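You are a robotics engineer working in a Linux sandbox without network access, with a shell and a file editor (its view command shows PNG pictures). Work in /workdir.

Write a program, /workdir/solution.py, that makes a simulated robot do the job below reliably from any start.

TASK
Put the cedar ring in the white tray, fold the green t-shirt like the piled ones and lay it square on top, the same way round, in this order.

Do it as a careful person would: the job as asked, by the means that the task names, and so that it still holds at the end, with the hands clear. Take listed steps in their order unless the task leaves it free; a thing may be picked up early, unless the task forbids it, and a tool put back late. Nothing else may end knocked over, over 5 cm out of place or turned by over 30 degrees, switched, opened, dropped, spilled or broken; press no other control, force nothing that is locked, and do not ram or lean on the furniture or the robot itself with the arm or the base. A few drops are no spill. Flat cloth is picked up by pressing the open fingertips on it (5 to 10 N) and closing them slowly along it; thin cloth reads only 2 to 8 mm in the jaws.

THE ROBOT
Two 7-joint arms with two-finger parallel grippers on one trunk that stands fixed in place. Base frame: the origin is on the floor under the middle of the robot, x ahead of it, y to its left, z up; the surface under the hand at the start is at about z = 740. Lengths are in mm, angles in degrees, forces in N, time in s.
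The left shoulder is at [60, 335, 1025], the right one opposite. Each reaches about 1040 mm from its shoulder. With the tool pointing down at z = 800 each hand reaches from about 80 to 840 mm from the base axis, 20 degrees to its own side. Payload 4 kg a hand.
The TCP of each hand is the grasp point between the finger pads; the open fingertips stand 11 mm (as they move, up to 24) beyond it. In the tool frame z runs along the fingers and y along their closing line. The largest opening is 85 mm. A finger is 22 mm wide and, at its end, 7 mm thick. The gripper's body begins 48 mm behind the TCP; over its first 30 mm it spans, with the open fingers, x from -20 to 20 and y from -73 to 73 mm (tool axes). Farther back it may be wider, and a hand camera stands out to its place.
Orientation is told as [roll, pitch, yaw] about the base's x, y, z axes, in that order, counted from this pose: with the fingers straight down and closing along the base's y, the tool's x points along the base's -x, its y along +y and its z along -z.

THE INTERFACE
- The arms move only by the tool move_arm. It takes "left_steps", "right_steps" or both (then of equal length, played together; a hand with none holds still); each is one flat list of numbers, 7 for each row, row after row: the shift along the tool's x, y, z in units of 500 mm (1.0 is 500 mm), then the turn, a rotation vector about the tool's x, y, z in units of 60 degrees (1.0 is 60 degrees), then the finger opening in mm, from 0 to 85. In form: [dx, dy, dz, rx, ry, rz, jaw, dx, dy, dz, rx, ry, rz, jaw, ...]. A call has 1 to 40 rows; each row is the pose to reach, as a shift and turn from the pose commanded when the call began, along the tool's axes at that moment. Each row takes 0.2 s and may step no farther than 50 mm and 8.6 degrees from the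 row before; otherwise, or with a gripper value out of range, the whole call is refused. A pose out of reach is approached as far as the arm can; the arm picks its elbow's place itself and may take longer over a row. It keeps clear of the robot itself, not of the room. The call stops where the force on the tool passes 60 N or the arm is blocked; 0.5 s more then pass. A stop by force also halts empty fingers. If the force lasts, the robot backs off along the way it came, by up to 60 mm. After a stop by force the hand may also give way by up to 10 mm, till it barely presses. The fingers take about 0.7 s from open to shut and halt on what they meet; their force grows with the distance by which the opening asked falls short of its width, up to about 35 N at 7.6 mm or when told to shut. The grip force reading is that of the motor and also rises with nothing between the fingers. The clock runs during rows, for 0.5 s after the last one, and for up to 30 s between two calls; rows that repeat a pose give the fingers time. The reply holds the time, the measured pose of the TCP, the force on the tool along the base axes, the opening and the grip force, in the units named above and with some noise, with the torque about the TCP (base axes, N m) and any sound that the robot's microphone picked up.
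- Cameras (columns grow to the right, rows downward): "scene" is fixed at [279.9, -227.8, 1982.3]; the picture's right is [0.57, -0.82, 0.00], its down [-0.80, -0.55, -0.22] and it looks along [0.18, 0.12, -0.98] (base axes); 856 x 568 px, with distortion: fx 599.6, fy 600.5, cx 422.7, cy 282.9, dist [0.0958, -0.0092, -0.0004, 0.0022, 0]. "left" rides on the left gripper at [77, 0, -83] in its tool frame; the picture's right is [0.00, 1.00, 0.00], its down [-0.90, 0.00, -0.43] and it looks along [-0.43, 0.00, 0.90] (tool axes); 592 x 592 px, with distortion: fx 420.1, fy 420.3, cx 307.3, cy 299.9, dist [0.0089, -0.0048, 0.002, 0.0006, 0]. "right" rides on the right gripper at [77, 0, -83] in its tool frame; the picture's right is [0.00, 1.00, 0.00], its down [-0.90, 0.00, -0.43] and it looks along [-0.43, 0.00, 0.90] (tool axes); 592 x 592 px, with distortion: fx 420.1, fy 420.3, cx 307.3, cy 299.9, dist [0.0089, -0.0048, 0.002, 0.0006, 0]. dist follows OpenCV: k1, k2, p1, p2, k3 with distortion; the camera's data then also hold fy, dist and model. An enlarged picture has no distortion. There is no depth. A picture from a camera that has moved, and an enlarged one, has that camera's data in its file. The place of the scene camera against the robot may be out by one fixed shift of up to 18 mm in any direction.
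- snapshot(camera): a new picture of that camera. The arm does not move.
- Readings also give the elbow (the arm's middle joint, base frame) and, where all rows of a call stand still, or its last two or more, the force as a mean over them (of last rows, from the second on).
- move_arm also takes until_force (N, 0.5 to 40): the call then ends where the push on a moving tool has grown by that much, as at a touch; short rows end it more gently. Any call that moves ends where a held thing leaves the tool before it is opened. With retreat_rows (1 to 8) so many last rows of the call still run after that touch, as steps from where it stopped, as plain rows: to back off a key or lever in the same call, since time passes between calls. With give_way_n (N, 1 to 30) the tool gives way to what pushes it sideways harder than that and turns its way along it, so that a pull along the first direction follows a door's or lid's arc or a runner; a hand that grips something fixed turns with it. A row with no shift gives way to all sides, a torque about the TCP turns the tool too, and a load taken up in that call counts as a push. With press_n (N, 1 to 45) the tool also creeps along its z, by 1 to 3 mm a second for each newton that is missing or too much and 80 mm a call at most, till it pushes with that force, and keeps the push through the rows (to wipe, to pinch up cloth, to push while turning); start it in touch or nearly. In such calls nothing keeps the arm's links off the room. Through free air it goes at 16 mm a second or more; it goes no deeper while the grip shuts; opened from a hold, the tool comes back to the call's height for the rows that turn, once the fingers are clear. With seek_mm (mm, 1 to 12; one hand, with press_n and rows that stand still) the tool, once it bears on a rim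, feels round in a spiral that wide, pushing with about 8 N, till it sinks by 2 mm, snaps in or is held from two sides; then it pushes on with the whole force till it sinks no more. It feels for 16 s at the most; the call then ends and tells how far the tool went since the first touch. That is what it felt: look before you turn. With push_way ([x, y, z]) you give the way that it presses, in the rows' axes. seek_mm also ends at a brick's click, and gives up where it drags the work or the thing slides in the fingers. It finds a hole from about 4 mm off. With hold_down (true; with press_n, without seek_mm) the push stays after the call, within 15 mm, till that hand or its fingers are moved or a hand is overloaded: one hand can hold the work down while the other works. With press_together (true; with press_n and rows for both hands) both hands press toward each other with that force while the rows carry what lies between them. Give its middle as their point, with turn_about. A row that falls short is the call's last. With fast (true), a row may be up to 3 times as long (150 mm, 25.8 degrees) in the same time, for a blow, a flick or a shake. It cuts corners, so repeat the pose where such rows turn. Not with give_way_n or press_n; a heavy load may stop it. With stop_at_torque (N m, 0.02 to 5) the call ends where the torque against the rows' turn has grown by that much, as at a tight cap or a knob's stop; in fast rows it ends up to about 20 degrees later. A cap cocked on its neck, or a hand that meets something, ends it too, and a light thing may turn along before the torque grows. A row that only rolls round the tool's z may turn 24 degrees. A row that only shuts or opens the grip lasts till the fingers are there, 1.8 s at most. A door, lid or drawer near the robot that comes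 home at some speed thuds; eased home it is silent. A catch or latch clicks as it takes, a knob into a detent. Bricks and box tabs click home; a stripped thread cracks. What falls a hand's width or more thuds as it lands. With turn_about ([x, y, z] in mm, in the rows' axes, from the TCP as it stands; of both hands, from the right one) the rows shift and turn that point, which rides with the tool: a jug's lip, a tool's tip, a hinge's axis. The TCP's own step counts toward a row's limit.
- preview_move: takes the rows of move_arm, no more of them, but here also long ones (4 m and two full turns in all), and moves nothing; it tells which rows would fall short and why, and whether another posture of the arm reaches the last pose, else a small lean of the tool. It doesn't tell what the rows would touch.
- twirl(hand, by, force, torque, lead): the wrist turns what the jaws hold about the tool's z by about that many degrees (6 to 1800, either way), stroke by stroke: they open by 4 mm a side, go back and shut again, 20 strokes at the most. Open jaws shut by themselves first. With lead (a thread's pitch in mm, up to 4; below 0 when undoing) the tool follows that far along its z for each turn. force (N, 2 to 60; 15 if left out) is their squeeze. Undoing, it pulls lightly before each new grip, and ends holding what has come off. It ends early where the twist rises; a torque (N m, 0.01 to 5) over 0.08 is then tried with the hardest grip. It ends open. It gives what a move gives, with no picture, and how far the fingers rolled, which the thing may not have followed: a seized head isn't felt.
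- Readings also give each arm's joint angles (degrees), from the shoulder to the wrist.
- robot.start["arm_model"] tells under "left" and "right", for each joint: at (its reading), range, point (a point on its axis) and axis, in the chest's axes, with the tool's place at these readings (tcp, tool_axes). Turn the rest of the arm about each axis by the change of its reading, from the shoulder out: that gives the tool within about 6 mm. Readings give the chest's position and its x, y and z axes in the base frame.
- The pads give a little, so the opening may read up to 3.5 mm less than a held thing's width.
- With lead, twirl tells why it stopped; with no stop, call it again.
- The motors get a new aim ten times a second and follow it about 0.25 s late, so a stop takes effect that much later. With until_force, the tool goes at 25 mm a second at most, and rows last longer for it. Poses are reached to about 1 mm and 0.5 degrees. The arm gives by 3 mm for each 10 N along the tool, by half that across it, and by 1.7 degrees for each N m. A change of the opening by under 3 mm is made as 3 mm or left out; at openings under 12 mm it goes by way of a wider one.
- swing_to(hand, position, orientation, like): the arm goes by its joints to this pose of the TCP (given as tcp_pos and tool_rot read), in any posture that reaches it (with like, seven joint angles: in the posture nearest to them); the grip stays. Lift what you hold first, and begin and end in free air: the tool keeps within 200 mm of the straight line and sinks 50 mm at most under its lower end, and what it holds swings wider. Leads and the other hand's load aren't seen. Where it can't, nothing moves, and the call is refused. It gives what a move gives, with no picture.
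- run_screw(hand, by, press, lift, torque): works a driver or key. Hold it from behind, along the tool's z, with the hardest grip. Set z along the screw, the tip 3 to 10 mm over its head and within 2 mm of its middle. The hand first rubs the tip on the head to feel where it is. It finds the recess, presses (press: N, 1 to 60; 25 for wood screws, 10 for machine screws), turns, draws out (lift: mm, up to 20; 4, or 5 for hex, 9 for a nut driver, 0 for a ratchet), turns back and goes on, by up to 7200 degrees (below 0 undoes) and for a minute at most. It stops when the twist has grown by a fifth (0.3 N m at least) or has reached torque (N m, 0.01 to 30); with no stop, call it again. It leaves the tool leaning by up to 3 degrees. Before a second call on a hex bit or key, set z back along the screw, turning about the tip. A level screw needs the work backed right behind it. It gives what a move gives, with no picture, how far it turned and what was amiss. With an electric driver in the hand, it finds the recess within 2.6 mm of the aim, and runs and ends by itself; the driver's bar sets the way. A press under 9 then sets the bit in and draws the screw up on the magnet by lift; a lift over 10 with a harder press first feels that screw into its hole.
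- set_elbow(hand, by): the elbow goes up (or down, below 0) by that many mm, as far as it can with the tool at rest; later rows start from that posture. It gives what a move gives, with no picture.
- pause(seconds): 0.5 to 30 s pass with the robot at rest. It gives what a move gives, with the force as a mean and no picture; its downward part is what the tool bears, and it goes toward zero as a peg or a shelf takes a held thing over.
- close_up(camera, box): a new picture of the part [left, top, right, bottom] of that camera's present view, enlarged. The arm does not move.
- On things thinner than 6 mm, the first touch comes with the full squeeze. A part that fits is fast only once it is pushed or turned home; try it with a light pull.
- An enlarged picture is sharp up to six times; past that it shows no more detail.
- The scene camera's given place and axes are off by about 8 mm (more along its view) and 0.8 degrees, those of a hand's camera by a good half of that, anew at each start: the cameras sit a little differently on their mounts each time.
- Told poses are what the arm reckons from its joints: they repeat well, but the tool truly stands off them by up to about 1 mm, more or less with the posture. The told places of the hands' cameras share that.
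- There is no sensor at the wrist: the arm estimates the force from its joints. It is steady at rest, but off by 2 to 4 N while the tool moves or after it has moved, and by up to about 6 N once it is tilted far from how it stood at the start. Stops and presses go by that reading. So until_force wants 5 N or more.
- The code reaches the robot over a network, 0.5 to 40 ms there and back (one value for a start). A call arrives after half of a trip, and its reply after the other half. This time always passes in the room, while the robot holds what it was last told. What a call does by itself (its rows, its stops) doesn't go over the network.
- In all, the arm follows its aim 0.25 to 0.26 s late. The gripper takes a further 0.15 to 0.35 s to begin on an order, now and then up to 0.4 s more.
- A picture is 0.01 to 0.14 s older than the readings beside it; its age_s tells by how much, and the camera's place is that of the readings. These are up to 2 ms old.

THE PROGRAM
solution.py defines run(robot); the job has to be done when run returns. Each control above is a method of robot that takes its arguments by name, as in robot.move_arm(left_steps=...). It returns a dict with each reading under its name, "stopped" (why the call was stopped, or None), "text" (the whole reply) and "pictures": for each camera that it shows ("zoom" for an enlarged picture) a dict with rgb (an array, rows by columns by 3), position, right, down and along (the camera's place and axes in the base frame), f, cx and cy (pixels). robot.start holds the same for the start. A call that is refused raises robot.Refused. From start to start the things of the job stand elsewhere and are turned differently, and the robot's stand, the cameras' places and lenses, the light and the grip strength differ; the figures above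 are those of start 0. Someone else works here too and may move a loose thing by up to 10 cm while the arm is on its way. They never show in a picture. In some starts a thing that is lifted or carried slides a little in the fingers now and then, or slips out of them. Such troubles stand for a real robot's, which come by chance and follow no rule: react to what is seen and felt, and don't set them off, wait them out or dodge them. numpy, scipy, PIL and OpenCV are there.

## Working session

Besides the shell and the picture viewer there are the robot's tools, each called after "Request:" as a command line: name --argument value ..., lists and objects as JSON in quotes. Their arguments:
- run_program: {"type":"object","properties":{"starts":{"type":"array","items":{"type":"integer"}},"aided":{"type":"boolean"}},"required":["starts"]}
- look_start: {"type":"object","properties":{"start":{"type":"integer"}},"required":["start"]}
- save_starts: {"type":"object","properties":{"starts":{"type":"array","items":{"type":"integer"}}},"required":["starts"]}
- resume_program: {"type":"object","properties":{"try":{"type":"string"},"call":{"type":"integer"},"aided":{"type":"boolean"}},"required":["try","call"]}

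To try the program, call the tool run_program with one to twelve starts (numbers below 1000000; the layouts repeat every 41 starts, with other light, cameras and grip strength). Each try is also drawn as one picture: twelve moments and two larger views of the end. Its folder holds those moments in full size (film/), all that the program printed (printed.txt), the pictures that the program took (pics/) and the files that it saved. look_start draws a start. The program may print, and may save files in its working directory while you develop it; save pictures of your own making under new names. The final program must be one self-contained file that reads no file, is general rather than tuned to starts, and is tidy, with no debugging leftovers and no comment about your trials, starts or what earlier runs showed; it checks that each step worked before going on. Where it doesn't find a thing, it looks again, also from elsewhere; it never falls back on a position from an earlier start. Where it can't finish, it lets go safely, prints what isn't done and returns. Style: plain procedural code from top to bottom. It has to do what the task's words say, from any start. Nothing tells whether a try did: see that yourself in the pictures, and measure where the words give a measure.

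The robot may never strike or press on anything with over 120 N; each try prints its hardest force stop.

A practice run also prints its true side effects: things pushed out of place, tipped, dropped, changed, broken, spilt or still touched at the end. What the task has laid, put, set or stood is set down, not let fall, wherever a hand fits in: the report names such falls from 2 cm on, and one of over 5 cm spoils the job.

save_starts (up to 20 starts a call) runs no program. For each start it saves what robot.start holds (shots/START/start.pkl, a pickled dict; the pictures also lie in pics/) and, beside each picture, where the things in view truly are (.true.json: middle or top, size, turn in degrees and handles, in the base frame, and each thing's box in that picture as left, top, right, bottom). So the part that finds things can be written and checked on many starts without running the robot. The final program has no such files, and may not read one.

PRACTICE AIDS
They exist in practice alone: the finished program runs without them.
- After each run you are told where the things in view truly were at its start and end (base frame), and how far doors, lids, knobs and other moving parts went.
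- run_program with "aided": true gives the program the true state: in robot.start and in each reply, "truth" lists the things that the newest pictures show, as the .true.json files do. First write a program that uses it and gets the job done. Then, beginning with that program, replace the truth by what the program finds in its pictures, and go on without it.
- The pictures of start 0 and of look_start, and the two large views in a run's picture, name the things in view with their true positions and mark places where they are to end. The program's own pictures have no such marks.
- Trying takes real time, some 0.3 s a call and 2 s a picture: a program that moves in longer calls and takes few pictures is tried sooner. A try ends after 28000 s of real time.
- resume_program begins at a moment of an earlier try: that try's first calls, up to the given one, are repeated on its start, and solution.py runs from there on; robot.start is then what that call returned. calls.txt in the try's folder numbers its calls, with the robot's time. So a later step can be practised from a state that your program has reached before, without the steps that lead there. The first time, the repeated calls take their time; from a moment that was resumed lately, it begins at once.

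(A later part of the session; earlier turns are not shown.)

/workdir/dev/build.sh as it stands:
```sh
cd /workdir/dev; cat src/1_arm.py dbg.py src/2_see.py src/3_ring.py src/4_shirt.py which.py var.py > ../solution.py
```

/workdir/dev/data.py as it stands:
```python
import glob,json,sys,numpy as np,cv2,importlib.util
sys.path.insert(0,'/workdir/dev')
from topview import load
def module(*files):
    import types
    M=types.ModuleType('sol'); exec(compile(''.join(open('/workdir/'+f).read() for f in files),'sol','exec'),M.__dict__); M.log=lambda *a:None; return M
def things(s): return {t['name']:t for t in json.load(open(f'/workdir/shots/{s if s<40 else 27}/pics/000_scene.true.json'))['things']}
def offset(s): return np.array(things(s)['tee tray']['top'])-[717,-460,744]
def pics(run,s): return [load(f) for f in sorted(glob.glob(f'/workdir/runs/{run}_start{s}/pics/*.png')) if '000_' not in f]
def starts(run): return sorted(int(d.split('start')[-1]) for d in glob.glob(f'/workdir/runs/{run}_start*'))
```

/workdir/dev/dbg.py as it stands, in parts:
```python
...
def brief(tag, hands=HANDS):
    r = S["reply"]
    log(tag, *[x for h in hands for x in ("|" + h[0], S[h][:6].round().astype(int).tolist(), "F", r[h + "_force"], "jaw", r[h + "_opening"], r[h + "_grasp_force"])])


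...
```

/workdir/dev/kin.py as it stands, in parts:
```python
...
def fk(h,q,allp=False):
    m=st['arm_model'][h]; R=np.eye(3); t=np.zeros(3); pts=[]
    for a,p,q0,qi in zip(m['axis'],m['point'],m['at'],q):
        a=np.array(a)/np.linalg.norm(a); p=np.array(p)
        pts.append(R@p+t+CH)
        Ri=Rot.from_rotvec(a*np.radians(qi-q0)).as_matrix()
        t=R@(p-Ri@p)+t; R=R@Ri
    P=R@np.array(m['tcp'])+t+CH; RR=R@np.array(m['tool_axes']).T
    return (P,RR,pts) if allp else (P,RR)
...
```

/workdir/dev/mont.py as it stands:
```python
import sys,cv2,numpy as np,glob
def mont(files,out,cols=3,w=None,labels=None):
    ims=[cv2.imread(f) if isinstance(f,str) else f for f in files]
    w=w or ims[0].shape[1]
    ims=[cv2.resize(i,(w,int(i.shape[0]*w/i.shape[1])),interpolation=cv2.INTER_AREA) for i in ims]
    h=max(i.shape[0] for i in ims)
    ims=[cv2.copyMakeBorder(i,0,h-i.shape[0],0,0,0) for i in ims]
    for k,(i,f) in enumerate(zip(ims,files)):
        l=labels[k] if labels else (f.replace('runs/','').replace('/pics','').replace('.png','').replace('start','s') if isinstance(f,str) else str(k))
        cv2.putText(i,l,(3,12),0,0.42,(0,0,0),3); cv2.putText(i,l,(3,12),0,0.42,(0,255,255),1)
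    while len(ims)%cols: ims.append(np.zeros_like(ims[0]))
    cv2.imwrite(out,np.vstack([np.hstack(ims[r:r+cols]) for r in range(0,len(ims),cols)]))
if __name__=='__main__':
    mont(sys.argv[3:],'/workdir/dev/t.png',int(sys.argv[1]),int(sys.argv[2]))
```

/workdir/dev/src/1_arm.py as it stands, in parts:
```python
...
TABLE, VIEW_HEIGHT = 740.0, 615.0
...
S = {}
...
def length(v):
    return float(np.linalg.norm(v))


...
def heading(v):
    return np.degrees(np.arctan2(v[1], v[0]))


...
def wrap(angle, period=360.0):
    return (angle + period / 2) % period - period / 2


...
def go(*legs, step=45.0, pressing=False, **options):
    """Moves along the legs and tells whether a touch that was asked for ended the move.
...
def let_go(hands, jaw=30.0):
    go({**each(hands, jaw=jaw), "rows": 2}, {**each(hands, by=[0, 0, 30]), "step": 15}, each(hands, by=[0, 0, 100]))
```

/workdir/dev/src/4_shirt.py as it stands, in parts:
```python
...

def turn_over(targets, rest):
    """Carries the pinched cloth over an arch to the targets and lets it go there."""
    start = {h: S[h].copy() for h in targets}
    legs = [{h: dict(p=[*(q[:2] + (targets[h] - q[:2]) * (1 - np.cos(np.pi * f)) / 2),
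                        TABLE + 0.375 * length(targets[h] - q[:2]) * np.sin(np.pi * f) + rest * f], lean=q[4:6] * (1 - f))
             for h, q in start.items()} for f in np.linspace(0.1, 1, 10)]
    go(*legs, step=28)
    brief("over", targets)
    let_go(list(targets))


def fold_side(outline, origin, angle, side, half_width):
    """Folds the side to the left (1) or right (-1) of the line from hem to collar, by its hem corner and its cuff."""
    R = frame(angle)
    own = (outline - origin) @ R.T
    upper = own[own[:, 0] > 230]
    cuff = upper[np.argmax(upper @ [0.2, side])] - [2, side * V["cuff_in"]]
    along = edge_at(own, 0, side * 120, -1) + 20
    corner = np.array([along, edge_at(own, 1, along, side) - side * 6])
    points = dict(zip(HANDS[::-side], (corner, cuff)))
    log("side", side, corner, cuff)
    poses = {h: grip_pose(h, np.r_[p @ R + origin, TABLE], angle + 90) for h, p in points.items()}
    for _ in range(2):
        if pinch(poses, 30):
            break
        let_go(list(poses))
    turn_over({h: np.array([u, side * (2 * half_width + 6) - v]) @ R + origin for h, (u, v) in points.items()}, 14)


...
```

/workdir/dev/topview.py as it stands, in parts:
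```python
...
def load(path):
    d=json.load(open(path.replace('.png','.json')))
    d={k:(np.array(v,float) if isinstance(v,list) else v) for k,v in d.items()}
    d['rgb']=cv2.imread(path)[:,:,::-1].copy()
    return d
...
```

```bash
cd /workdir/dev; python - <<'E'
import pickle
st=pickle.load(open('/workdir/shots/13/start.pkl','rb'))
print([j['range'] for j in st['arm_model']['left']['joints']] if 'joints' in st['arm_model']['left'] else st['arm_model']['left'])
p='src/4_shirt.py'; s=open(p).read()
a=s.index('def turn_over'); b=s.index('def fold_side')
s=s[:a]+'''def turn_over(targets, rest):
    """Carries the pinched cloth over an arch to the targets, where the grips end mirrored, and lets it go there."""
    legs = [{} for _ in range(10)]
    for h, target in targets.items():
        start, travel = S[h], target - S[h][:2]
        turn = 2 * wrap(heading(travel) - start[3] - 90, 180)
        for leg, f in zip(legs, np.linspace(0.1, 1, 10)):
            done, height = (1 - np.cos(np.pi * f)) / 2, 0.375 * length(travel) * np.sin(np.pi * f) + rest * f
            leg[h] = dict(p=np.r_[start[:2] + done * travel, TABLE + height], yaw=start[3] + done * turn, lean=start[4:6] * (1 - f))
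    go(*legs, step=28)
    brief("over", targets)
    let_go(list(targets))


'''+s[b:]
open(p,'w').write(s)
E
sh build.sh; python m7.py 13 2 3 4 5 6 0 7 8 23 14 9 2>&1 | cut -c1-170
```

```text
{'at': [-6.63, 24.78, -33.52, 81.58, 13.72, 77.67, 152.65], 'range': [[-175.0, 175.0], [-126.0, 126.0], [-175.0, 175.0], [2.0, 145.0], [-175.0, 175.0], [-117.0, 117.0], [-175.0, 175.0]], 'point': [[60.0, 330.0, -128.4], [59.4, 335.3, 0.0], [146.2, 351.8, 191.0], [231.2, 356.4, 383.5], [409.6, 257.1, 340.6], [501.4, 209.4, 318.1], [501.5, 209.2, 150.6]], 'axis': [[0.0, 0.0, -1.0], [-0.1154, 0.9933, 0.0], [0.4163, 0.0484, 0.9079], [0.4018, 0.886, -0.2314], [0.8678, -0.4491, -0.2128], [0.4596, 0.8881, 0.0003], [0.0008, 0.0, -1.0]], 'slides': [False, False, False, False, False, False, False], 'tcp': [501.6, 209.2, 8.6], 'tool_axes': [[-1.0, 0.0003, -0.0008], [0.0003, 1.0, 0.0], [0.0008, 0.0, -1.0]]}
13 [0. 0. 0.]
  time 262 95 1
2 [-50.   0.   0.]
  time 260 95 -1
3 [-100.  100.    0.]
  time 260 95 1
4 [-100.  150.    0.]
   pinch<fold_half right q7 (-163, 18, [685, 168, 868, -45, 0, 0], [685, -2, 868, 45, 4, 2])
   pinch<fold_half right q7 (-163, 0, [685, 168, 748, -45, 0, 0], [685, -2, 748, 45, 0, 0])
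   pinch<fold_half right q7 (-163, 0, [685, 168, 735, -45, 0, 0], [685, -2, 735, 45, 0, 0])
   turn_over<fold_half right q7 (-162, 0, [680, 168, 762, -46, 0, 0], [680, -2, 762, 46, 0, 0])
  time 263 95 -1
5 [  0. 100.   0.]
  time 263 95 1
6 [-50. -50.   0.]
  time 260 95 -1
0 [  0. -50.   0.]
  time 256 94 1
7 [-50. 150.   0.]
  time 256 94 -1
8 [ 50. 150.   0.]
   pinch<fold_half right q7 (-161, 18, [831, 164, 868, -45, 15, -13], [831, 2, 869, 41, 21, 18])
   pinch<fold_half right q7 (-161, 0, [831, 164, 748, -45, 13, -13], [831, 2, 749, 41, 19, 17])
   pinch<fold_half right q7 (-161, 0, [831, 164, 735, -45, 13, -13], [831, 2, 736, 41, 19, 17])
  time 262 94 1
23 [ 50. 100.   0.]
  time 265 95 -1
14 [50.  0.  0.]
  time 258 94 1
9 [50. 50.  0.]
  time 257 94 -1
```

Request:
run_program --starts '[13,2,3,4,5,6,0,7,8,23,14,9]' --aided true

```text
start 13: the program ran to its end; ended at 258 s after 104 calls; force stops 0; side effects: none; picture: runs/013_start13/film.png
truly, at the start (base frame, mm): cedar ring middle [485.0, 455.0, 790.0], turned -81.0 degrees; tee tray top [717.0, -460.0, 744.0], turned -90.0 degrees; green t-shirt middle [568.0, 4.0, 772.0], its own corners (two of the hem, then the upper outer ends) [[489.0, 0.0, 741.0], [561.0, 9.0, 741.0], [617.0, -94.0, 741.0], [513.0, 81.0, 741.0]], the middle of its top edge [652.0, -18.0, 745.0], 20% lying open; folded orange t-shirt middle [486.0, 460.0, 771.0], turned -89.0 degrees; folded red t-shirt middle [485.0, 452.0, 750.0], turned -91.0 degrees; blue shorts middle [721.0, 430.0, 775.0], its own corners (two of the hem, then the upper outer ends) [[672.0, 446.0, 745.0], [714.0, 330.0, 745.0], [755.0, 379.0, 745.0], [752.0, 423.0, 745.0]], the middle of its top edge [815.0, 459.0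, 749.0], 26% lying open; tub middle [717.0, 430.0, 777.0], turned -90.0 degrees
truly, at the end (base frame, mm): cedar ring middle [699.0, -470.0, 752.0], turned -73.0 degrees; tee tray top [717.0, -460.0, 744.0], turned -90.0 degrees; green t-shirt middle [465.0, 462.0, 800.0], its own corners (two of the hem, then the upper outer ends) [[513.0, 556.0, 770.0], [498.0, 393.0, 789.0], [510.0, 453.0, 797.0], [535.0, 468.0, 797.0]], the middle of its top edge [584.0, 460.0, 783.0], 30% lying open; cedar block middle [445.0, -485.0, 779.0], turned -73.0 degrees; brush middle [520.0, -485.0, 784.0], turned -88.0 degrees; folded grey shorts middle [486.0, -482.0, 763.0], turned -89.0 degrees; folded black shorts middle [473.0, -492.0, 747.0], turned -91.0 degrees

start 2: the program ran to its end; ended at 272 s after 106 calls; force stops 0; side effects: none; picture: runs/013_start2/film.png
truly, at the start (base frame, mm): cedar ring middle [435.0, 455.0, 790.0], turned -81.0 degrees; tee tray top [667.0, -460.0, 744.0], turned -90.0 degrees; green t-shirt middle [518.0, 4.0, 772.0], its own corners (two of the hem, then the upper outer ends) [[439.0, -1.0, 741.0], [511.0, 8.0, 741.0], [567.0, -94.0, 741.0], [463.0, 81.0, 741.0]], the middle of its top edge [602.0, -18.0, 745.0], 20% lying open; folded orange t-shirt middle [436.0, 460.0, 771.0], turned -89.0 degrees; folded red t-shirt middle [435.0, 452.0, 750.0], turned -91.0 degrees
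truly, at the end (base frame, mm): cedar ring middle [646.0, -460.0, 752.0], turned -75.0 degrees; tee tray top [667.0, -460.0, 744.0], turned -90.0 degrees; green t-shirt middle [411.0, 429.0, 792.0], its own corners (two of the hem, then the upper outer ends) [[500.0, 468.0, 790.0], [546.0, 432.0, 802.0], [367.0, 407.0, 798.0], [379.0, 352.0, 787.0]], the middle of its top edge [367.0, 307.0, 742.0], 35% lying open; cedar block middle [395.0, -485.0, 779.0], turned -73.0 degrees; brush middle [470.0, -485.0, 784.0], turned -88.0 degrees; folded grey shorts middle [436.0, -482.0, 763.0], turned -89.0 degrees; folded black shorts middle [423.0, -492.0, 747.0], turned -91.0 degrees; white tray middle [667.0, -460.0, 765.0], turned -90.0 degrees

start 3: the program ran to its end; ended at 276 s after 107 calls; force stops 0; side effects: none; picture: runs/013_start3/film.png
truly, at the start (base frame, mm): cedar ring middle [385.0, 555.0, 790.0], turned -81.0 degrees; tee tray top [617.0, -360.0, 744.0], turned -90.0 degrees; green t-shirt middle [468.0, 104.0, 772.0], its own corners (two of the hem, then the upper outer ends) [[389.0, 100.0, 741.0], [461.0, 109.0, 741.0], [517.0, 6.0, 741.0], [413.0, 181.0, 741.0]], the middle of its top edge [552.0, 82.0, 745.0], 20% lying open; blue shorts middle [621.0, 530.0, 775.0], its own corners (two of the hem, then the upper outer ends) [[572.0, 546.0, 745.0], [614.0, 430.0, 745.0], [655.0, 478.0, 745.0], [652.0, 523.0, 745.0]], the middle of its top edge [715.0, 559.0, 749.0], 26% lying open; folded orange t-shirt middle [386.0, 560.0, 771.0], turned -89.0 degrees; tub middle [617.0, 530.0, 777.0], turned -90.0 degrees; folded red t-shirt middle [385.0, 552.0, 750.0], turned -91.0 degrees; box leaflet middle [829.0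, 345.0, 873.0], turned -90.0 degrees
truly, at the end (base frame, mm): cedar ring middle [596.0, -355.0, 752.0], turned -77.0 degrees; tee tray top [617.0, -360.0, 744.0], turned -90.0 degrees; green t-shirt middle [375.0, 566.0, 795.0], its own corners (two of the hem, then the upper outer ends) [[441.0, 679.0, 748.0], [446.0, 487.0, 785.0], [421.0, 590.0, 804.0], [410.0, 577.0, 792.0]], the middle of its top edge [496.0, 565.0, 783.0], 31% lying open; brush middle [420.0, -385.0, 784.0], turned -88.0 degrees; cedar block middle [345.0, -385.0, 779.0], turned -73.0 degrees; folded grey shorts middle [386.0, -382.0, 763.0], turned -89.0 degrees; folded black shorts middle [373.0, -392.0, 747.0], turned -91.0 degrees; white tray middle [617.0, -360.0, 765.0], turned -90.0 degrees

start 4: the program ran to its end; ended at 285 s after 109 calls; force stops 0; side effects: none; picture: runs/013_start4/film.png
truly, at the start (base frame, mm): cedar ring middle [385.0, 605.0, 790.0], turned -81.0 degrees; tee tray top [617.0, -310.0, 744.0], turned -90.0 degrees; green t-shirt middle [468.0, 154.0, 772.0], its own corners (two of the hem, then the upper outer ends) [[389.0, 150.0, 741.0], [461.0, 159.0, 741.0], [517.0, 56.0, 741.0], [413.0, 231.0, 741.0]], the middle of its top edge [552.0, 132.0, 745.0], 20% lying open; folded orange t-shirt middle [386.0, 610.0, 771.0], turned -89.0 degrees; blue shorts middle [621.0, 580.0, 775.0], its own corners (two of the hem, then the upper outer ends) [[572.0, 596.0, 745.0], [614.0, 480.0, 745.0], [655.0, 528.0, 745.0], [652.0, 573.0, 745.0]], the middle of its top edge [715.0, 609.0, 749.0], 26% lying open; folded red t-shirt middle [385.0, 602.0, 750.0], turned -91.0 degrees; tub middle [617.0, 580.0, 777.0], turned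 -90.0 degrees; box leaflet middle [829.0, 395.0, 873.0], turned -90.0 degrees; brush middle [420.0, -335.0, 784.0], turned -88.0 degrees; cedar block middle [345.0, -335.0, 779.0], turned -73.0 degrees
truly, at the end (base frame, mm): cedar ring middle [598.0, -303.0, 752.0], turned -105.0 degrees; tee tray top [617.0, -310.0, 744.0], turned -90.0 degrees; green t-shirt middle [416.0, 613.0, 800.0], its own corners (two of the hem, then the upper outer ends) [[475.0, 669.0, 822.0], [472.0, 548.0, 820.0], [406.0, 648.0, 814.0], [433.0, 641.0, 803.0]], the middle of its top edge [437.0, 613.0, 813.0], 23% lying open; brush middle [420.0, -335.0, 784.0], turned -88.0 degrees; cedar block middle [345.0, -335.0, 779.0], turned -73.0 degrees; folded grey shorts middle [386.0, -332.0, 763.0], turned -89.0 degrees; folded black shorts middle [373.0, -342.0, 747.0], turned -91.0 degrees; white tray middle [617.0, -310.0, 765.0], turned -90.0 degrees

start 5: the program ran to its end; ended at 271 s after 110 calls; force stops 1, the hardest at 73 N; side effects: kid tee is still touched; picture: runs/013_start5/film.png
truly, at the start (base frame, mm): cedar ring middle [485.0, 555.0, 790.0], turned -81.0 degrees; tee tray top [717.0, -360.0, 744.0], turned -90.0 degrees; green t-shirt middle [568.0, 104.0, 772.0], its own corners (two of the hem, then the upper outer ends) [[489.0, 99.0, 741.0], [561.0, 108.0, 741.0], [617.0, 6.0, 741.0], [513.0, 181.0, 741.0]], the middle of its top edge [652.0, 82.0, 745.0], 20% lying open; folded orange t-shirt middle [486.0, 560.0, 771.0], turned -89.0 degrees; folded red t-shirt middle [485.0, 552.0, 750.0], turned -91.0 degrees; blue shorts middle [721.0, 529.0, 775.0], its own corners (two of the hem, then the upper outer ends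) [[672.0, 546.0, 745.0], [714.0, 430.0, 745.0], [755.0, 478.0, 745.0], [752.0, 523.0, 745.0]], the middle of its top edge [815.0, 559.0, 749.0], 26% lying open
truly, at the end (base frame, mm): cedar ring middle [698.0, -360.0, 752.0], turned -76.0 degrees; tee tray top [717.0, -360.0, 744.0], turned -90.0 degrees; green t-shirt middle [596.0, 592.0, 957.0], its own corners (two of the hem, then the upper outer ends) [[593.0, 698.0, 864.0], [591.0, 559.0, 790.0], [577.0, 381.0, 980.0], [593.0, 611.0, 900.0]], the middle of its top edge [619.0, 600.0, 849.0], 14% lying open; folded orange t-shirt middle [486.0, 560.0, 771.0], turned -89.0 degrees; blue shorts middle [721.0, 529.0, 775.0], its own corners (two of the hem, then the upper outer ends) [[672.0, 546.0, 745.0], [714.0, 430.0, 745.0], [755.0, 478.0, 745.0], [752.0, 523.0, 745.0]], the middle of its top edge [815.0, 559.0, 749.0], 26% lying open; tub middle [717.0, 530.0, 777.0], turned -90.0 degrees; folded red t-shirt middle [485.0, 552.0, 750.0], turned -91.0 degrees; box leaflet middle [929.0, 345.0, 873.0], turned -90.0 degrees

start 6: the program ran to its end; ended at 349 s after 138 calls; force stops 1, the hardest at 60 N; side effects: kid tee is still touched; picture: runs/013_start6/film.png
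truly, at the start (base frame, mm): cedar ring middle [435.0, 405.0, 790.0], turned -81.0 degrees; tee tray top [667.0, -510.0, 744.0], turned -90.0 degrees; green t-shirt middle [518.0, -46.0, 772.0], its own corners (two of the hem, then the upper outer ends) [[439.0, -51.0, 741.0], [511.0, -42.0, 741.0], [567.0, -144.0, 741.0], [463.0, 31.0, 741.0]], the middle of its top edge [602.0, -68.0, 745.0], 20% lying open; folded orange t-shirt middle [436.0, 410.0, 771.0], turned -89.0 degrees; folded red t-shirt middle [435.0, 402.0, 750.0], turned -91.0 degrees; cedar block middle [395.0, -535.0, 779.0], turned -73.0 degrees; blue shorts middle [671.0, 379.0, 775.0], its own corners (two of the hem, then the upper outer ends) [[622.0, 396.0, 745.0], [664.0, 280.0, 745.0], [705.0, 328.0, 745.0], [702.0, 373.0, 745.0]], the middle of its top edge [765.0, 409.0, 749.0], 26% lying open; brush middle [470.0, -535.0, 784.0], turned -88.0 degrees
truly, at the end (base frame, mm): cedar ring middle [641.0, -518.0, 752.0], turned -85.0 degrees; tee tray top [667.0, -510.0, 744.0], turned -90.0 degrees; green t-shirt middle [335.0, 427.0, 913.0], its own corners (two of the hem, then the upper outer ends) [[337.0, 490.0, 1054.0], [323.0, 312.0, 1032.0], [272.0, 376.0, 697.0], [350.0, 520.0, 980.0]], the middle of its top edge [290.0, 498.0, 918.0], 18% lying open; folded orange t-shirt middle [436.0, 410.0, 771.0], turned -89.0 degrees; folded red t-shirt middle [435.0, 402.0, 750.0], turned -91.0 degrees; blue shorts middle [671.0, 379.0, 775.0], its own corners (two of the hem, then the upper outer ends) [[622.0, 396.0, 745.0], [664.0, 280.0, 745.0], [705.0, 328.0, 745.0], [702.0, 373.0, 745.0]], the middle of its top edge [765.0, 409.0, 749.0], 26% lying open; tub middle [667.0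, 380.0, 777.0], turned -90.0 degrees

start 0: the program ran to its end; ended at 266 s after 107 calls; force stops 0; side effects: none; picture: runs/013_start0/film.png
truly, at the start (base frame, mm): cedar ring middle [485.0, 405.0, 790.0], turned -81.0 degrees; tee tray top [717.0, -510.0, 744.0], turned -90.0 degrees; green t-shirt middle [562.0, -64.0, 772.0], its own corners (two of the hem, then the upper outer ends) [[641.0, -60.0, 741.0], [569.0, -69.0, 741.0], [513.0, 34.0, 741.0], [617.0, -141.0, 741.0]], the middle of its top edge [478.0, -42.0, 745.0], 20% lying open; folded orange t-shirt middle [486.0, 410.0, 771.0], turned -89.0 degrees; folded red t-shirt middle [485.0, 402.0, 750.0], turned -91.0 degrees; blue shorts middle [721.0, 379.0, 775.0], its own corners (two of the hem, then the upper outer ends) [[672.0, 396.0, 745.0], [714.0, 280.0, 745.0], [755.0, 328.0, 745.0], [752.0, 373.0, 745.0]], the middle of its top edge [815.0, 409.0, 749.0], 26% lying open; tub middle [717.0, 380.0, 777.0], turned -90.0 degrees; cedar block middle [445.0, -535.0, 779.0], turned -73.0 degrees
truly, at the end (base frame, mm): cedar ring middle [697.0, -509.0, 752.0], turned -77.0 degrees; tee tray top [717.0, -510.0, 744.0], turned -90.0 degrees; green t-shirt middle [469.0, 410.0, 797.0], its own corners (two of the hem, then the upper outer ends) [[544.0, 484.0, 783.0], [540.0, 331.0, 792.0], [517.0, 450.0, 803.0], [493.0, 383.0, 794.0]], the middle of its top edge [590.0, 413.0, 783.0], 29% lying open; cedar block middle [445.0, -535.0, 779.0], turned -73.0 degrees; brush middle [520.0, -535.0, 784.0], turned -88.0 degrees; folded grey shorts middle [486.0, -532.0, 763.0], turned -89.0 degrees; folded black shorts middle [473.0, -542.0, 747.0], turned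 -91.0 degrees

start 7: the program ran to its end; ended at 260 s after 105 calls; force stops 0; side effects: none; picture: runs/013_start7/film.png
truly, at the start (base frame, mm): cedar ring middle [435.0, 605.0, 790.0], turned -81.0 degrees; tee tray top [667.0, -310.0, 744.0], turned -90.0 degrees; green t-shirt middle [512.0, 136.0, 772.0], its own corners (two of the hem, then the upper outer ends) [[591.0, 140.0, 741.0], [519.0, 131.0, 741.0], [463.0, 234.0, 741.0], [567.0, 59.0, 741.0]], the middle of its top edge [428.0, 158.0, 745.0], 20% lying open
truly, at the end (base frame, mm): cedar ring middle [647.0, -312.0, 752.0], turned -77.0 degrees; tee tray top [667.0, -310.0, 744.0], turned -90.0 degrees; green t-shirt middle [428.0, 632.0, 801.0], its own corners (two of the hem, then the upper outer ends) [[503.0, 635.0, 813.0], [507.0, 585.0, 809.0], [399.0, 606.0, 795.0], [417.0, 617.0, 804.0]], the middle of its top edge [451.0, 690.0, 817.0], 26% lying open; cedar block middle [395.0, -335.0, 779.0], turned -73.0 degrees; brush middle [470.0, -335.0, 784.0], turned -88.0 degrees; folded grey shorts middle [436.0, -332.0, 763.0], turned -89.0 degrees; folded black shorts middle [423.0, -342.0, 747.0], turned -91.0 degrees; white tray middle [667.0, -310.0, 765.0], turned -90.0 degrees

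start 8: the program ran to its end; ended at 301 s after 105 calls; force stops 1, the hardest at 73 N; side effects: kid tee is still touched; picture: runs/013_start8/film.png
truly, at the start (base frame, mm): cedar ring middle [535.0, 605.0, 790.0], turned -81.0 degrees; tee tray top [767.0, -310.0, 744.0], turned -90.0 degrees; green t-shirt middle [612.0, 136.0, 772.0], its own corners (two of the hem, then the upper outer ends) [[691.0, 140.0, 741.0], [619.0, 131.0, 741.0], [563.0, 234.0, 741.0], [667.0, 59.0, 741.0]], the middle of its top edge [528.0, 158.0, 745.0], 20% lying open; folded orange t-shirt middle [536.0, 610.0, 771.0], turned -89.0 degrees; folded red t-shirt middle [535.0, 602.0, 750.0], turned -91.0 degrees; cedar block middle [495.0, -335.0, 779.0], turned -73.0 degrees; brush middle [570.0, -335.0, 784.0], turned -88.0 degrees; folded grey shorts middle [536.0, -332.0, 763.0], turned -89.0 degrees; folded black shorts middle [523.0, -342.0, 747.0], turned -91.0 degrees
truly, at the end (base frame, mm): cedar ring middle [747.0, -323.0, 752.0], turned -77.0 degrees; tee tray top [767.0, -310.0, 744.0], turned -90.0 degrees; green t-shirt middle [649.0, 603.0, 962.0], its own corners (two of the hem, then the upper outer ends) [[634.0, 741.0, 929.0], [636.0, 484.0, 831.0], [642.0, 598.0, 900.0], [637.0, 737.0, 995.0]], the middle of its top edge [648.0, 639.0, 856.0], 13% lying open; blue shorts middle [771.0, 579.0, 775.0], its own corners (two of the hem, then the upper outer ends) [[722.0, 596.0, 745.0], [764.0, 480.0, 745.0], [805.0, 528.0, 745.0], [802.0, 573.0, 745.0]], the middle of its top edge [865.0, 609.0, 749.0], 26% lying open; folded orange t-shirt middle [536.0, 610.0, 771.0], turned -89.0 degrees; tub middle [767.0, 580.0, 777.0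], turned -90.0 degrees; folded red t-shirt middle [535.0, 601.0, 750.0], turned -91.0 degrees; box leaflet middle [979.0, 395.0, 873.0], turned -90.0 degrees

start 23: the program ran to its end; ended at 288 s after 113 calls; force stops 0; side effects: none; picture: runs/013_start23/film.png
truly, at the start (base frame, mm): cedar ring middle [535.0, 555.0, 790.0], turned -81.0 degrees; tee tray top [767.0, -360.0, 744.0], turned -90.0 degrees; green t-shirt middle [618.0, 104.0, 772.0], its own corners (two of the hem, then the upper outer ends) [[539.0, 99.0, 741.0], [611.0, 108.0, 741.0], [667.0, 6.0, 741.0], [563.0, 181.0, 741.0]], the middle of its top edge [702.0, 82.0, 745.0], 20% lying open; folded orange t-shirt middle [536.0, 560.0, 771.0], turned -89.0 degrees; cedar block middle [495.0, -385.0, 779.0], turned -73.0 degrees; folded red t-shirt middle [535.0, 552.0, 750.0], turned -91.0 degrees; folded grey shorts middle [536.0, -382.0, 763.0], turned -89.0 degrees; brush middle [570.0, -385.0, 784.0], turned -88.0 degrees; folded black shorts middle [523.0, -392.0, 747.0], turned -91.0 degrees
truly, at the end (base frame, mm): cedar ring middle [741.0, -366.0, 752.0], turned -75.0 degrees; tee tray top [769.0, -360.0, 744.0], turned -90.0 degrees; green t-shirt middle [546.0, 565.0, 799.0], its own corners (two of the hem, then the upper outer ends) [[643.0, 495.0, 797.0], [635.0, 638.0, 795.0], [550.0, 527.0, 786.0], [552.0, 511.0, 805.0]], the middle of its top edge [595.0, 549.0, 816.0], 25% lying open; cedar block middle [495.0, -385.0, 779.0], turned -73.0 degrees; brush middle [570.0, -385.0, 784.0], turned -88.0 degrees; folded grey shorts middle [536.0, -382.0, 763.0], turned -89.0 degrees; folded black shorts middle [523.0, -392.0, 747.0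], turned -91.0 degrees

start 14: the program ran to its end; ended at 287 s after 108 calls; force stops 1, the hardest at 69 N; side effects: kid tee is still touched; picture: runs/013_start14/film.png
truly, at the start (base frame, mm): cedar ring middle [535.0, 455.0, 790.0], turned -81.0 degrees; tee tray top [767.0, -460.0, 744.0], turned -90.0 degrees; green t-shirt middle [612.0, -14.0, 772.0], its own corners (two of the hem, then the upper outer ends) [[691.0, -10.0, 741.0], [619.0, -19.0, 741.0], [563.0, 84.0, 741.0], [667.0, -91.0, 741.0]], the middle of its top edge [528.0, 8.0, 745.0], 20% lying open; folded orange t-shirt middle [536.0, 460.0, 771.0], turned -89.0 degrees; cedar block middle [495.0, -485.0, 779.0], turned -73.0 degrees; folded red t-shirt middle [535.0, 452.0, 750.0], turned -91.0 degrees; folded grey shorts middle [536.0, -482.0, 763.0], turned -89.0 degrees
truly, at the end (base frame, mm): cedar ring middle [748.0, -449.0, 752.0], turned -73.0 degrees; tee tray top [767.0, -460.0, 744.0], turned -90.0 degrees; green t-shirt middle [628.0, 399.0, 940.0], its own corners (two of the hem, then the upper outer ends) [[631.0, 560.0, 794.0], [602.0, 255.0, 771.0], [622.0, 169.0, 990.0], [642.0, 599.0, 1006.0]], the middle of its top edge [638.0, 397.0, 875.0], 17% lying open; folded orange t-shirt middle [536.0, 460.0, 771.0], turned -89.0 degrees; folded red t-shirt middle [535.0, 452.0, 750.0], turned -91.0 degrees; blue shorts middle [769.0, 432.0, 775.0], its own corners (two of the hem, then the upper outer ends) [[720.0, 449.0, 745.0], [761.0, 333.0, 745.0], [802.0, 381.0, 745.0], [800.0, 426.0, 745.0]], the middle of its top edge [863.0, 461.0, 749.0], 26% lying open; tub middle [765.0, 433.0, 777.0], turned -91.0 degrees; box leaflet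 middle [979.0, 245.0, 873.0], turned -90.0 degrees

start 9: the program ran to its end; ended at 272 s after 108 calls; force stops 1, the hardest at 86 N; side effects: kid tee is still touched; picture: runs/013_start9/film.png
truly, at the start (base frame, mm): cedar ring middle [535.0, 505.0, 790.0], turned -81.0 degrees; tee tray top [767.0, -410.0, 744.0], turned -90.0 degrees; green t-shirt middle [612.0, 36.0, 772.0], its own corners (two of the hem, then the upper outer ends) [[691.0, 40.0, 741.0], [619.0, 31.0, 741.0], [563.0, 134.0, 741.0], [667.0, -41.0, 741.0]], the middle of its top edge [528.0, 58.0, 745.0], 20% lying open; brush middle [570.0, -435.0, 784.0], turned -88.0 degrees; cedar block middle [495.0, -435.0, 779.0], turned -73.0 degrees; folded grey shorts middle [536.0, -432.0, 763.0], turned -89.0 degrees; folded black shorts middle [523.0, -442.0, 747.0], turned -91.0 degrees
truly, at the end (base frame, mm): cedar ring middle [748.0, -411.0, 752.0], turned -75.0 degrees; tee tray top [767.0, -410.0, 744.0], turned -90.0 degrees; green t-shirt middle [447.0, 463.0, 882.0], its own corners (two of the hem, then the upper outer ends) [[437.0, 638.0, 1050.0], [450.0, 383.0, 1071.0], [491.0, 378.0, 788.0], [421.0, 504.0, 775.0]], the middle of its top edge [415.0, 387.0, 743.0], 19% lying open; folded orange t-shirt middle [536.0, 510.0, 771.0], turned -89.0 degrees; folded red t-shirt middle [535.0, 502.0, 750.0], turned -91.0 degrees
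```

```bash
cd /workdir/dev; for s in 13 2 3 4 5 6 0 7 8 23 14 9; do echo "== $s $(grep -c 'shirt: misfit' ../runs/013_start$s/log.txt)"; grep -A40 "packet" ../runs/013_start$s/log.txt | grep -v " pic \|touch\|placed\|trouble" | cut -c14-330; done; python sheet.py 013 140 && echo ok
```

```text
== 13 4
packet [489.3, 0.5] [220.2, 200.6] 0.0
shut [-0.8 -2.4] |l [585, 79, 742, 270, 0, 18] F [-2.2, -0.5, 12.5] jaw 6.1 31.8 |r [588, -76, 745, 270, 0, 45] F [2.7, 1.8, 9.3] jaw 5.1 31.9
hung |l [585, 542, 1048, 272, -1, 18] F [0.3, 1.0, -0.1] jaw 5.4 31.5 |r [587, 388, 1045, 273, 9, 50] F [3.6, 3.9, -0.7] jaw 4.8 32.1
result [-4.2, 5.4] [228.3, 215.9] 1.1
== 2 4
packet [442.1, -1.1] [212.0, 182.6] 0.0
shut [ 0.3 -3. ] |l [354, 65, 741, 270, 0, 18] F [-0.3, -3.5, 18.7] jaw 5.0 23.7 |r [354, -68, 746, 270, 0, 45] F [0.4, 1.6, 13.2] jaw 6.5 5.8
hung |l [338, 528, 1046, 270, 0, 18] F [-2.1, -5.3, -2.0] jaw 4.0 19.3 |r [338, 395, 1046, 270, 0, 45] F [-1.2, 2.4, 1.7] jaw 5.8 4.4
result [-1.5, -31.4] [251.3, 254.5] -3.0
== 3 4
packet [390.9, 32.0] [219.8, 197.0] 0.0
shut [ 0.2 -3. ] |l [491, 107, 741, 270, 0, 18] F [-0.2, -1.6, 14.6] jaw 7.6 17.7 |r [489, -43, 746, 270, 0, 45] F [-4.7, -4.3, 17.6] jaw 6.8 22.4
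hung |l [484, 637, 1046, 271, 0, 18] F [2.5, -0.2, 0.0] jaw 6.4 15.2 |r [485, 487, 1046, 271, 9, 53] F [-2.6, 0.9, -1.1] jaw 5.6 21.9
result [5.6, 0.3] [232.9, 209.5] 1.7
== 4 4
packet [378.8, 76.9] [217.0, 207.2] 0.0
shut [ 0.5 -1.2] |l [301, 157, 741, 270, 0, 18] F [2.8, -1.4, 22.4] jaw 7.7 19.1 |r [309, -3, 744, 270, 0, 45] F [1.5, -1.5, 15.4] jaw 14.7 4.6
hung |l [288, 690, 1045, 271, 0, 18] F [-0.5, -1.9, 2.5] jaw 6.7 17.3 |r [290, 529, 1046, 271, 0, 47] F [-2.3, 0.0, 3.5] jaw 5.1 30.5
swing left [-70.4, 2.8, -10.0, 72.4, -21.4, 91.5, 57.5]
swing right [-7.3, 5.1, 1.8, 95.6, -0.5, 79.8, 9.0]
result [41.9, 3.1] [185.9, 209.6] -1.4
== 5 4
packet [486.4, -31.0] [215.6, 331.5] 0.0
shut [-1.  -0.8] |l [583, 111, 742, 270, 0, 18] F [-2.8, -0.6, 13.5] jaw 7.0 20.7 |r [550, -142, 744, 270, 0, 45] F [-2.9, -4.0, 7.9] jaw 3.2 20.8
hung |l [594, 663, 1061, 271, 2, 24] F [-14.0, -38.4, -15.5] jaw 6.1 21.0 |r [590, 435, 1050, 272, 15, 55] F [0.3, -1.5, -1.6] jaw 2.9 21.0
!! stopped in row 3 (left hand): the force on the tool passed its limit at 73 N (the readings are from after the stop); the commanded pose is now the measured one [[-2.0, 39.3, 43.9, 55.1, -8.2, 78.3, -55.7], [42.7, 61.6, -20.4, 30.6, -11.0, 39.3, 52.9]] {'left': [595.0, 663.0, 1061.0, 271.0, 2.0, 24.0, 0.0], 'right
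== 6 6
packet [433.5, 33.4] [211.9, 299.9] 0.0
shut [-0.9 -3. ] |l [363, 133, 742, 270, 0, 18] F [-0.1, -1.7, 12.7] jaw 4.8 36.5 |r [353, -88, 746, 270, 0, 45] F [4.3, -3.9, 18.2] jaw 4.4 19.4
hung |l [343, 512, 1044, 269, -1, 23] F [5.1, -31.6, -13.5] jaw 4.4 37.0 |r [340, 298, 1047, 271, 0, 45] F [0.1, -2.7, 3.4] jaw 4.4 9.7
!! stopped in row 3 (left hand): the force on the tool passed its limit at 60 N (the readings are from after the stop); the commanded pose is now the measured one [[-7.3, -2.4, 3.0, 111.7, 25.1, 67.5, -86.7], [38.1, 31.1, -26.2, 86.7, -22.2, 28.2, 50.9]] {'left': [339.0, 513.0, 1035.0, 268.0, 1.0, 23.0, 0.0], 'right
== 0 4
packet [478.9, -4.1] [221.4, 197.6] 1.5
shut [-0.9 -3. ] |l [579, 74, 742, 272, 0, 18] F [0.6, 0.7, 9.4] jaw 5.6 35.0 |r [582, -69, 746, 272, -1, 45] F [-2.9, -2.1, 13.4] jaw 5.6 34.3
hung |l [583, 487, 1047, 272, 0, 18] F [-0.7, -0.3, -0.7] jaw 5.2 34.5 |r [588, 343, 1048, 272, 4, 47] F [-1.3, 0.4, -2.2] jaw 5.2 35.2
result [2.3, -1.6] [232.9, 213.7] 1.3
== 7 4
packet [428.5, 80.2] [215.0, 195.6] 2.2
shut [ 1.3 -3. ] |l [342, 151, 740, 272, -1, 18] F [-3.6, 0.5, 21.3] jaw 5.9 20.3 |r [351, 8, 746, 272, -2, 45] F [3.1, 0.2, 12.3] jaw 6.6 20.1
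hung |l [338, 678, 1045, 272, 0, 18] F [-1.2, 2.5, 0.7] jaw 4.9 41.6 |r [341, 535, 1047, 272, 3, 51] F [0.5, 1.1, -1.3] jaw 6.3 18.1
result [-0.4, 18.9] [229.0, 201.9] -3.7
== 8 4
packet [547.3, 143.2] [221.2, 355.4] -1.3
shut [ 0.9 -1.3] |l [597, 254, 740, 269, 0, 18] F [-2.0, 0.3, 9.8] jaw 4.2 5.2 |r [646, -2, 744, 269, 1, 45] F [-1.8, -0.3, 10.3] jaw 3.4 45.2
hung |l [648, 717, 1059, 272, 6, 25] F [-5.8, -34.9, -16.6] jaw 3.4 4.5 |r [642, 481, 1048, 271, 30, 62] F [-0.1, -1.4, 0.0] jaw 3.0 44.3
!! stopped in row 6 (left hand): the force on the tool passed its limit at 73 N (the readings are from after the stop); the commanded pose is now the measured one [[-12.7, 48.2, 36.0, 34.5, -5.6, 84.5, -57.4], [43.2, 70.3, -29.8, 30.9, 8.7, 14.7, 49.6]] {'left': [646.0, 720.0, 1067.0, 271.0, 3.0, 27.0, 0.0], 'right'
== 23 5
packet [543.4, 26.6] [228.5, 221.9] 0.0
shut [ 0.9 -2. ] |l [464, 114, 740, 270, 0, 18] F [-5.1, 0.2, 17.5] jaw 5.7 12.0 |r [455, -56, 745, 270, 0, 45] F [2.0, 2.3, 12.3] jaw 3.4 41.6
hung |l [436, 641, 1048, 272, 0, 18] F [-0.4, -1.3, -0.7] jaw 4.2 42.2 |r [444, 471, 1046, 272, 3, 49] F [1.5, 1.5, 1.1] jaw 3.0 42.0
result [18.4, 12.3] [184.9, 211.7] -0.6
== 14 4
packet [531.0, 2.2] [222.8, 498.7] 1.7
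shut [ 1.4 -0.8] |l [595, 198, 740, 272, -1, 18] F [-2.9, 0.3, 8.5] jaw 2.7 27.8 |r [594, -181, 744, 272, -1, 45] F [-3.2, -0.2, 10.2] jaw 2.7 27.6
!! stopped in row 30 (left hand): the force on the tool passed its limit at 69 N (the readings are from after the stop); the commanded pose is now the measured one [[6.4, 36.7, 36.2, 57.3, -0.2, 78.8, -69.9], [17.3, 59.4, -51.4, 35.4, 7.5, 66.1, 53.1]] {'left': [626.0, 563.0, 1062.0, 272.0, 4.0, 24.0, 0.0], 'right':
== 9 4
packet [516.4, -21.0] [230.3, 445.0] 9.6
shut [ 0.8 -3. ] |l [406, 105, 740, 280, -3, 18] F [-0.1, 1.1, 11.8] jaw 4.3 43.1 |r [450, -170, 746, 280, -7, 44] F [3.8, -0.6, 8.4] jaw 3.6 42.5
!! stopped in row 33 (left hand): the force on the tool passed its limit at 86 N (the readings are from after the stop); the commanded pose is now the measured one [[4.4, 14.4, 33.2, 93.9, 15.5, 60.4, -67.2], [38.5, 47.1, -28.3, 52.9, -9.4, 47.5, 44.4]] {'left': [448.0, 618.0, 1044.0, 268.0, 3.0, 26.0, 0.0], 'right'
ok
```

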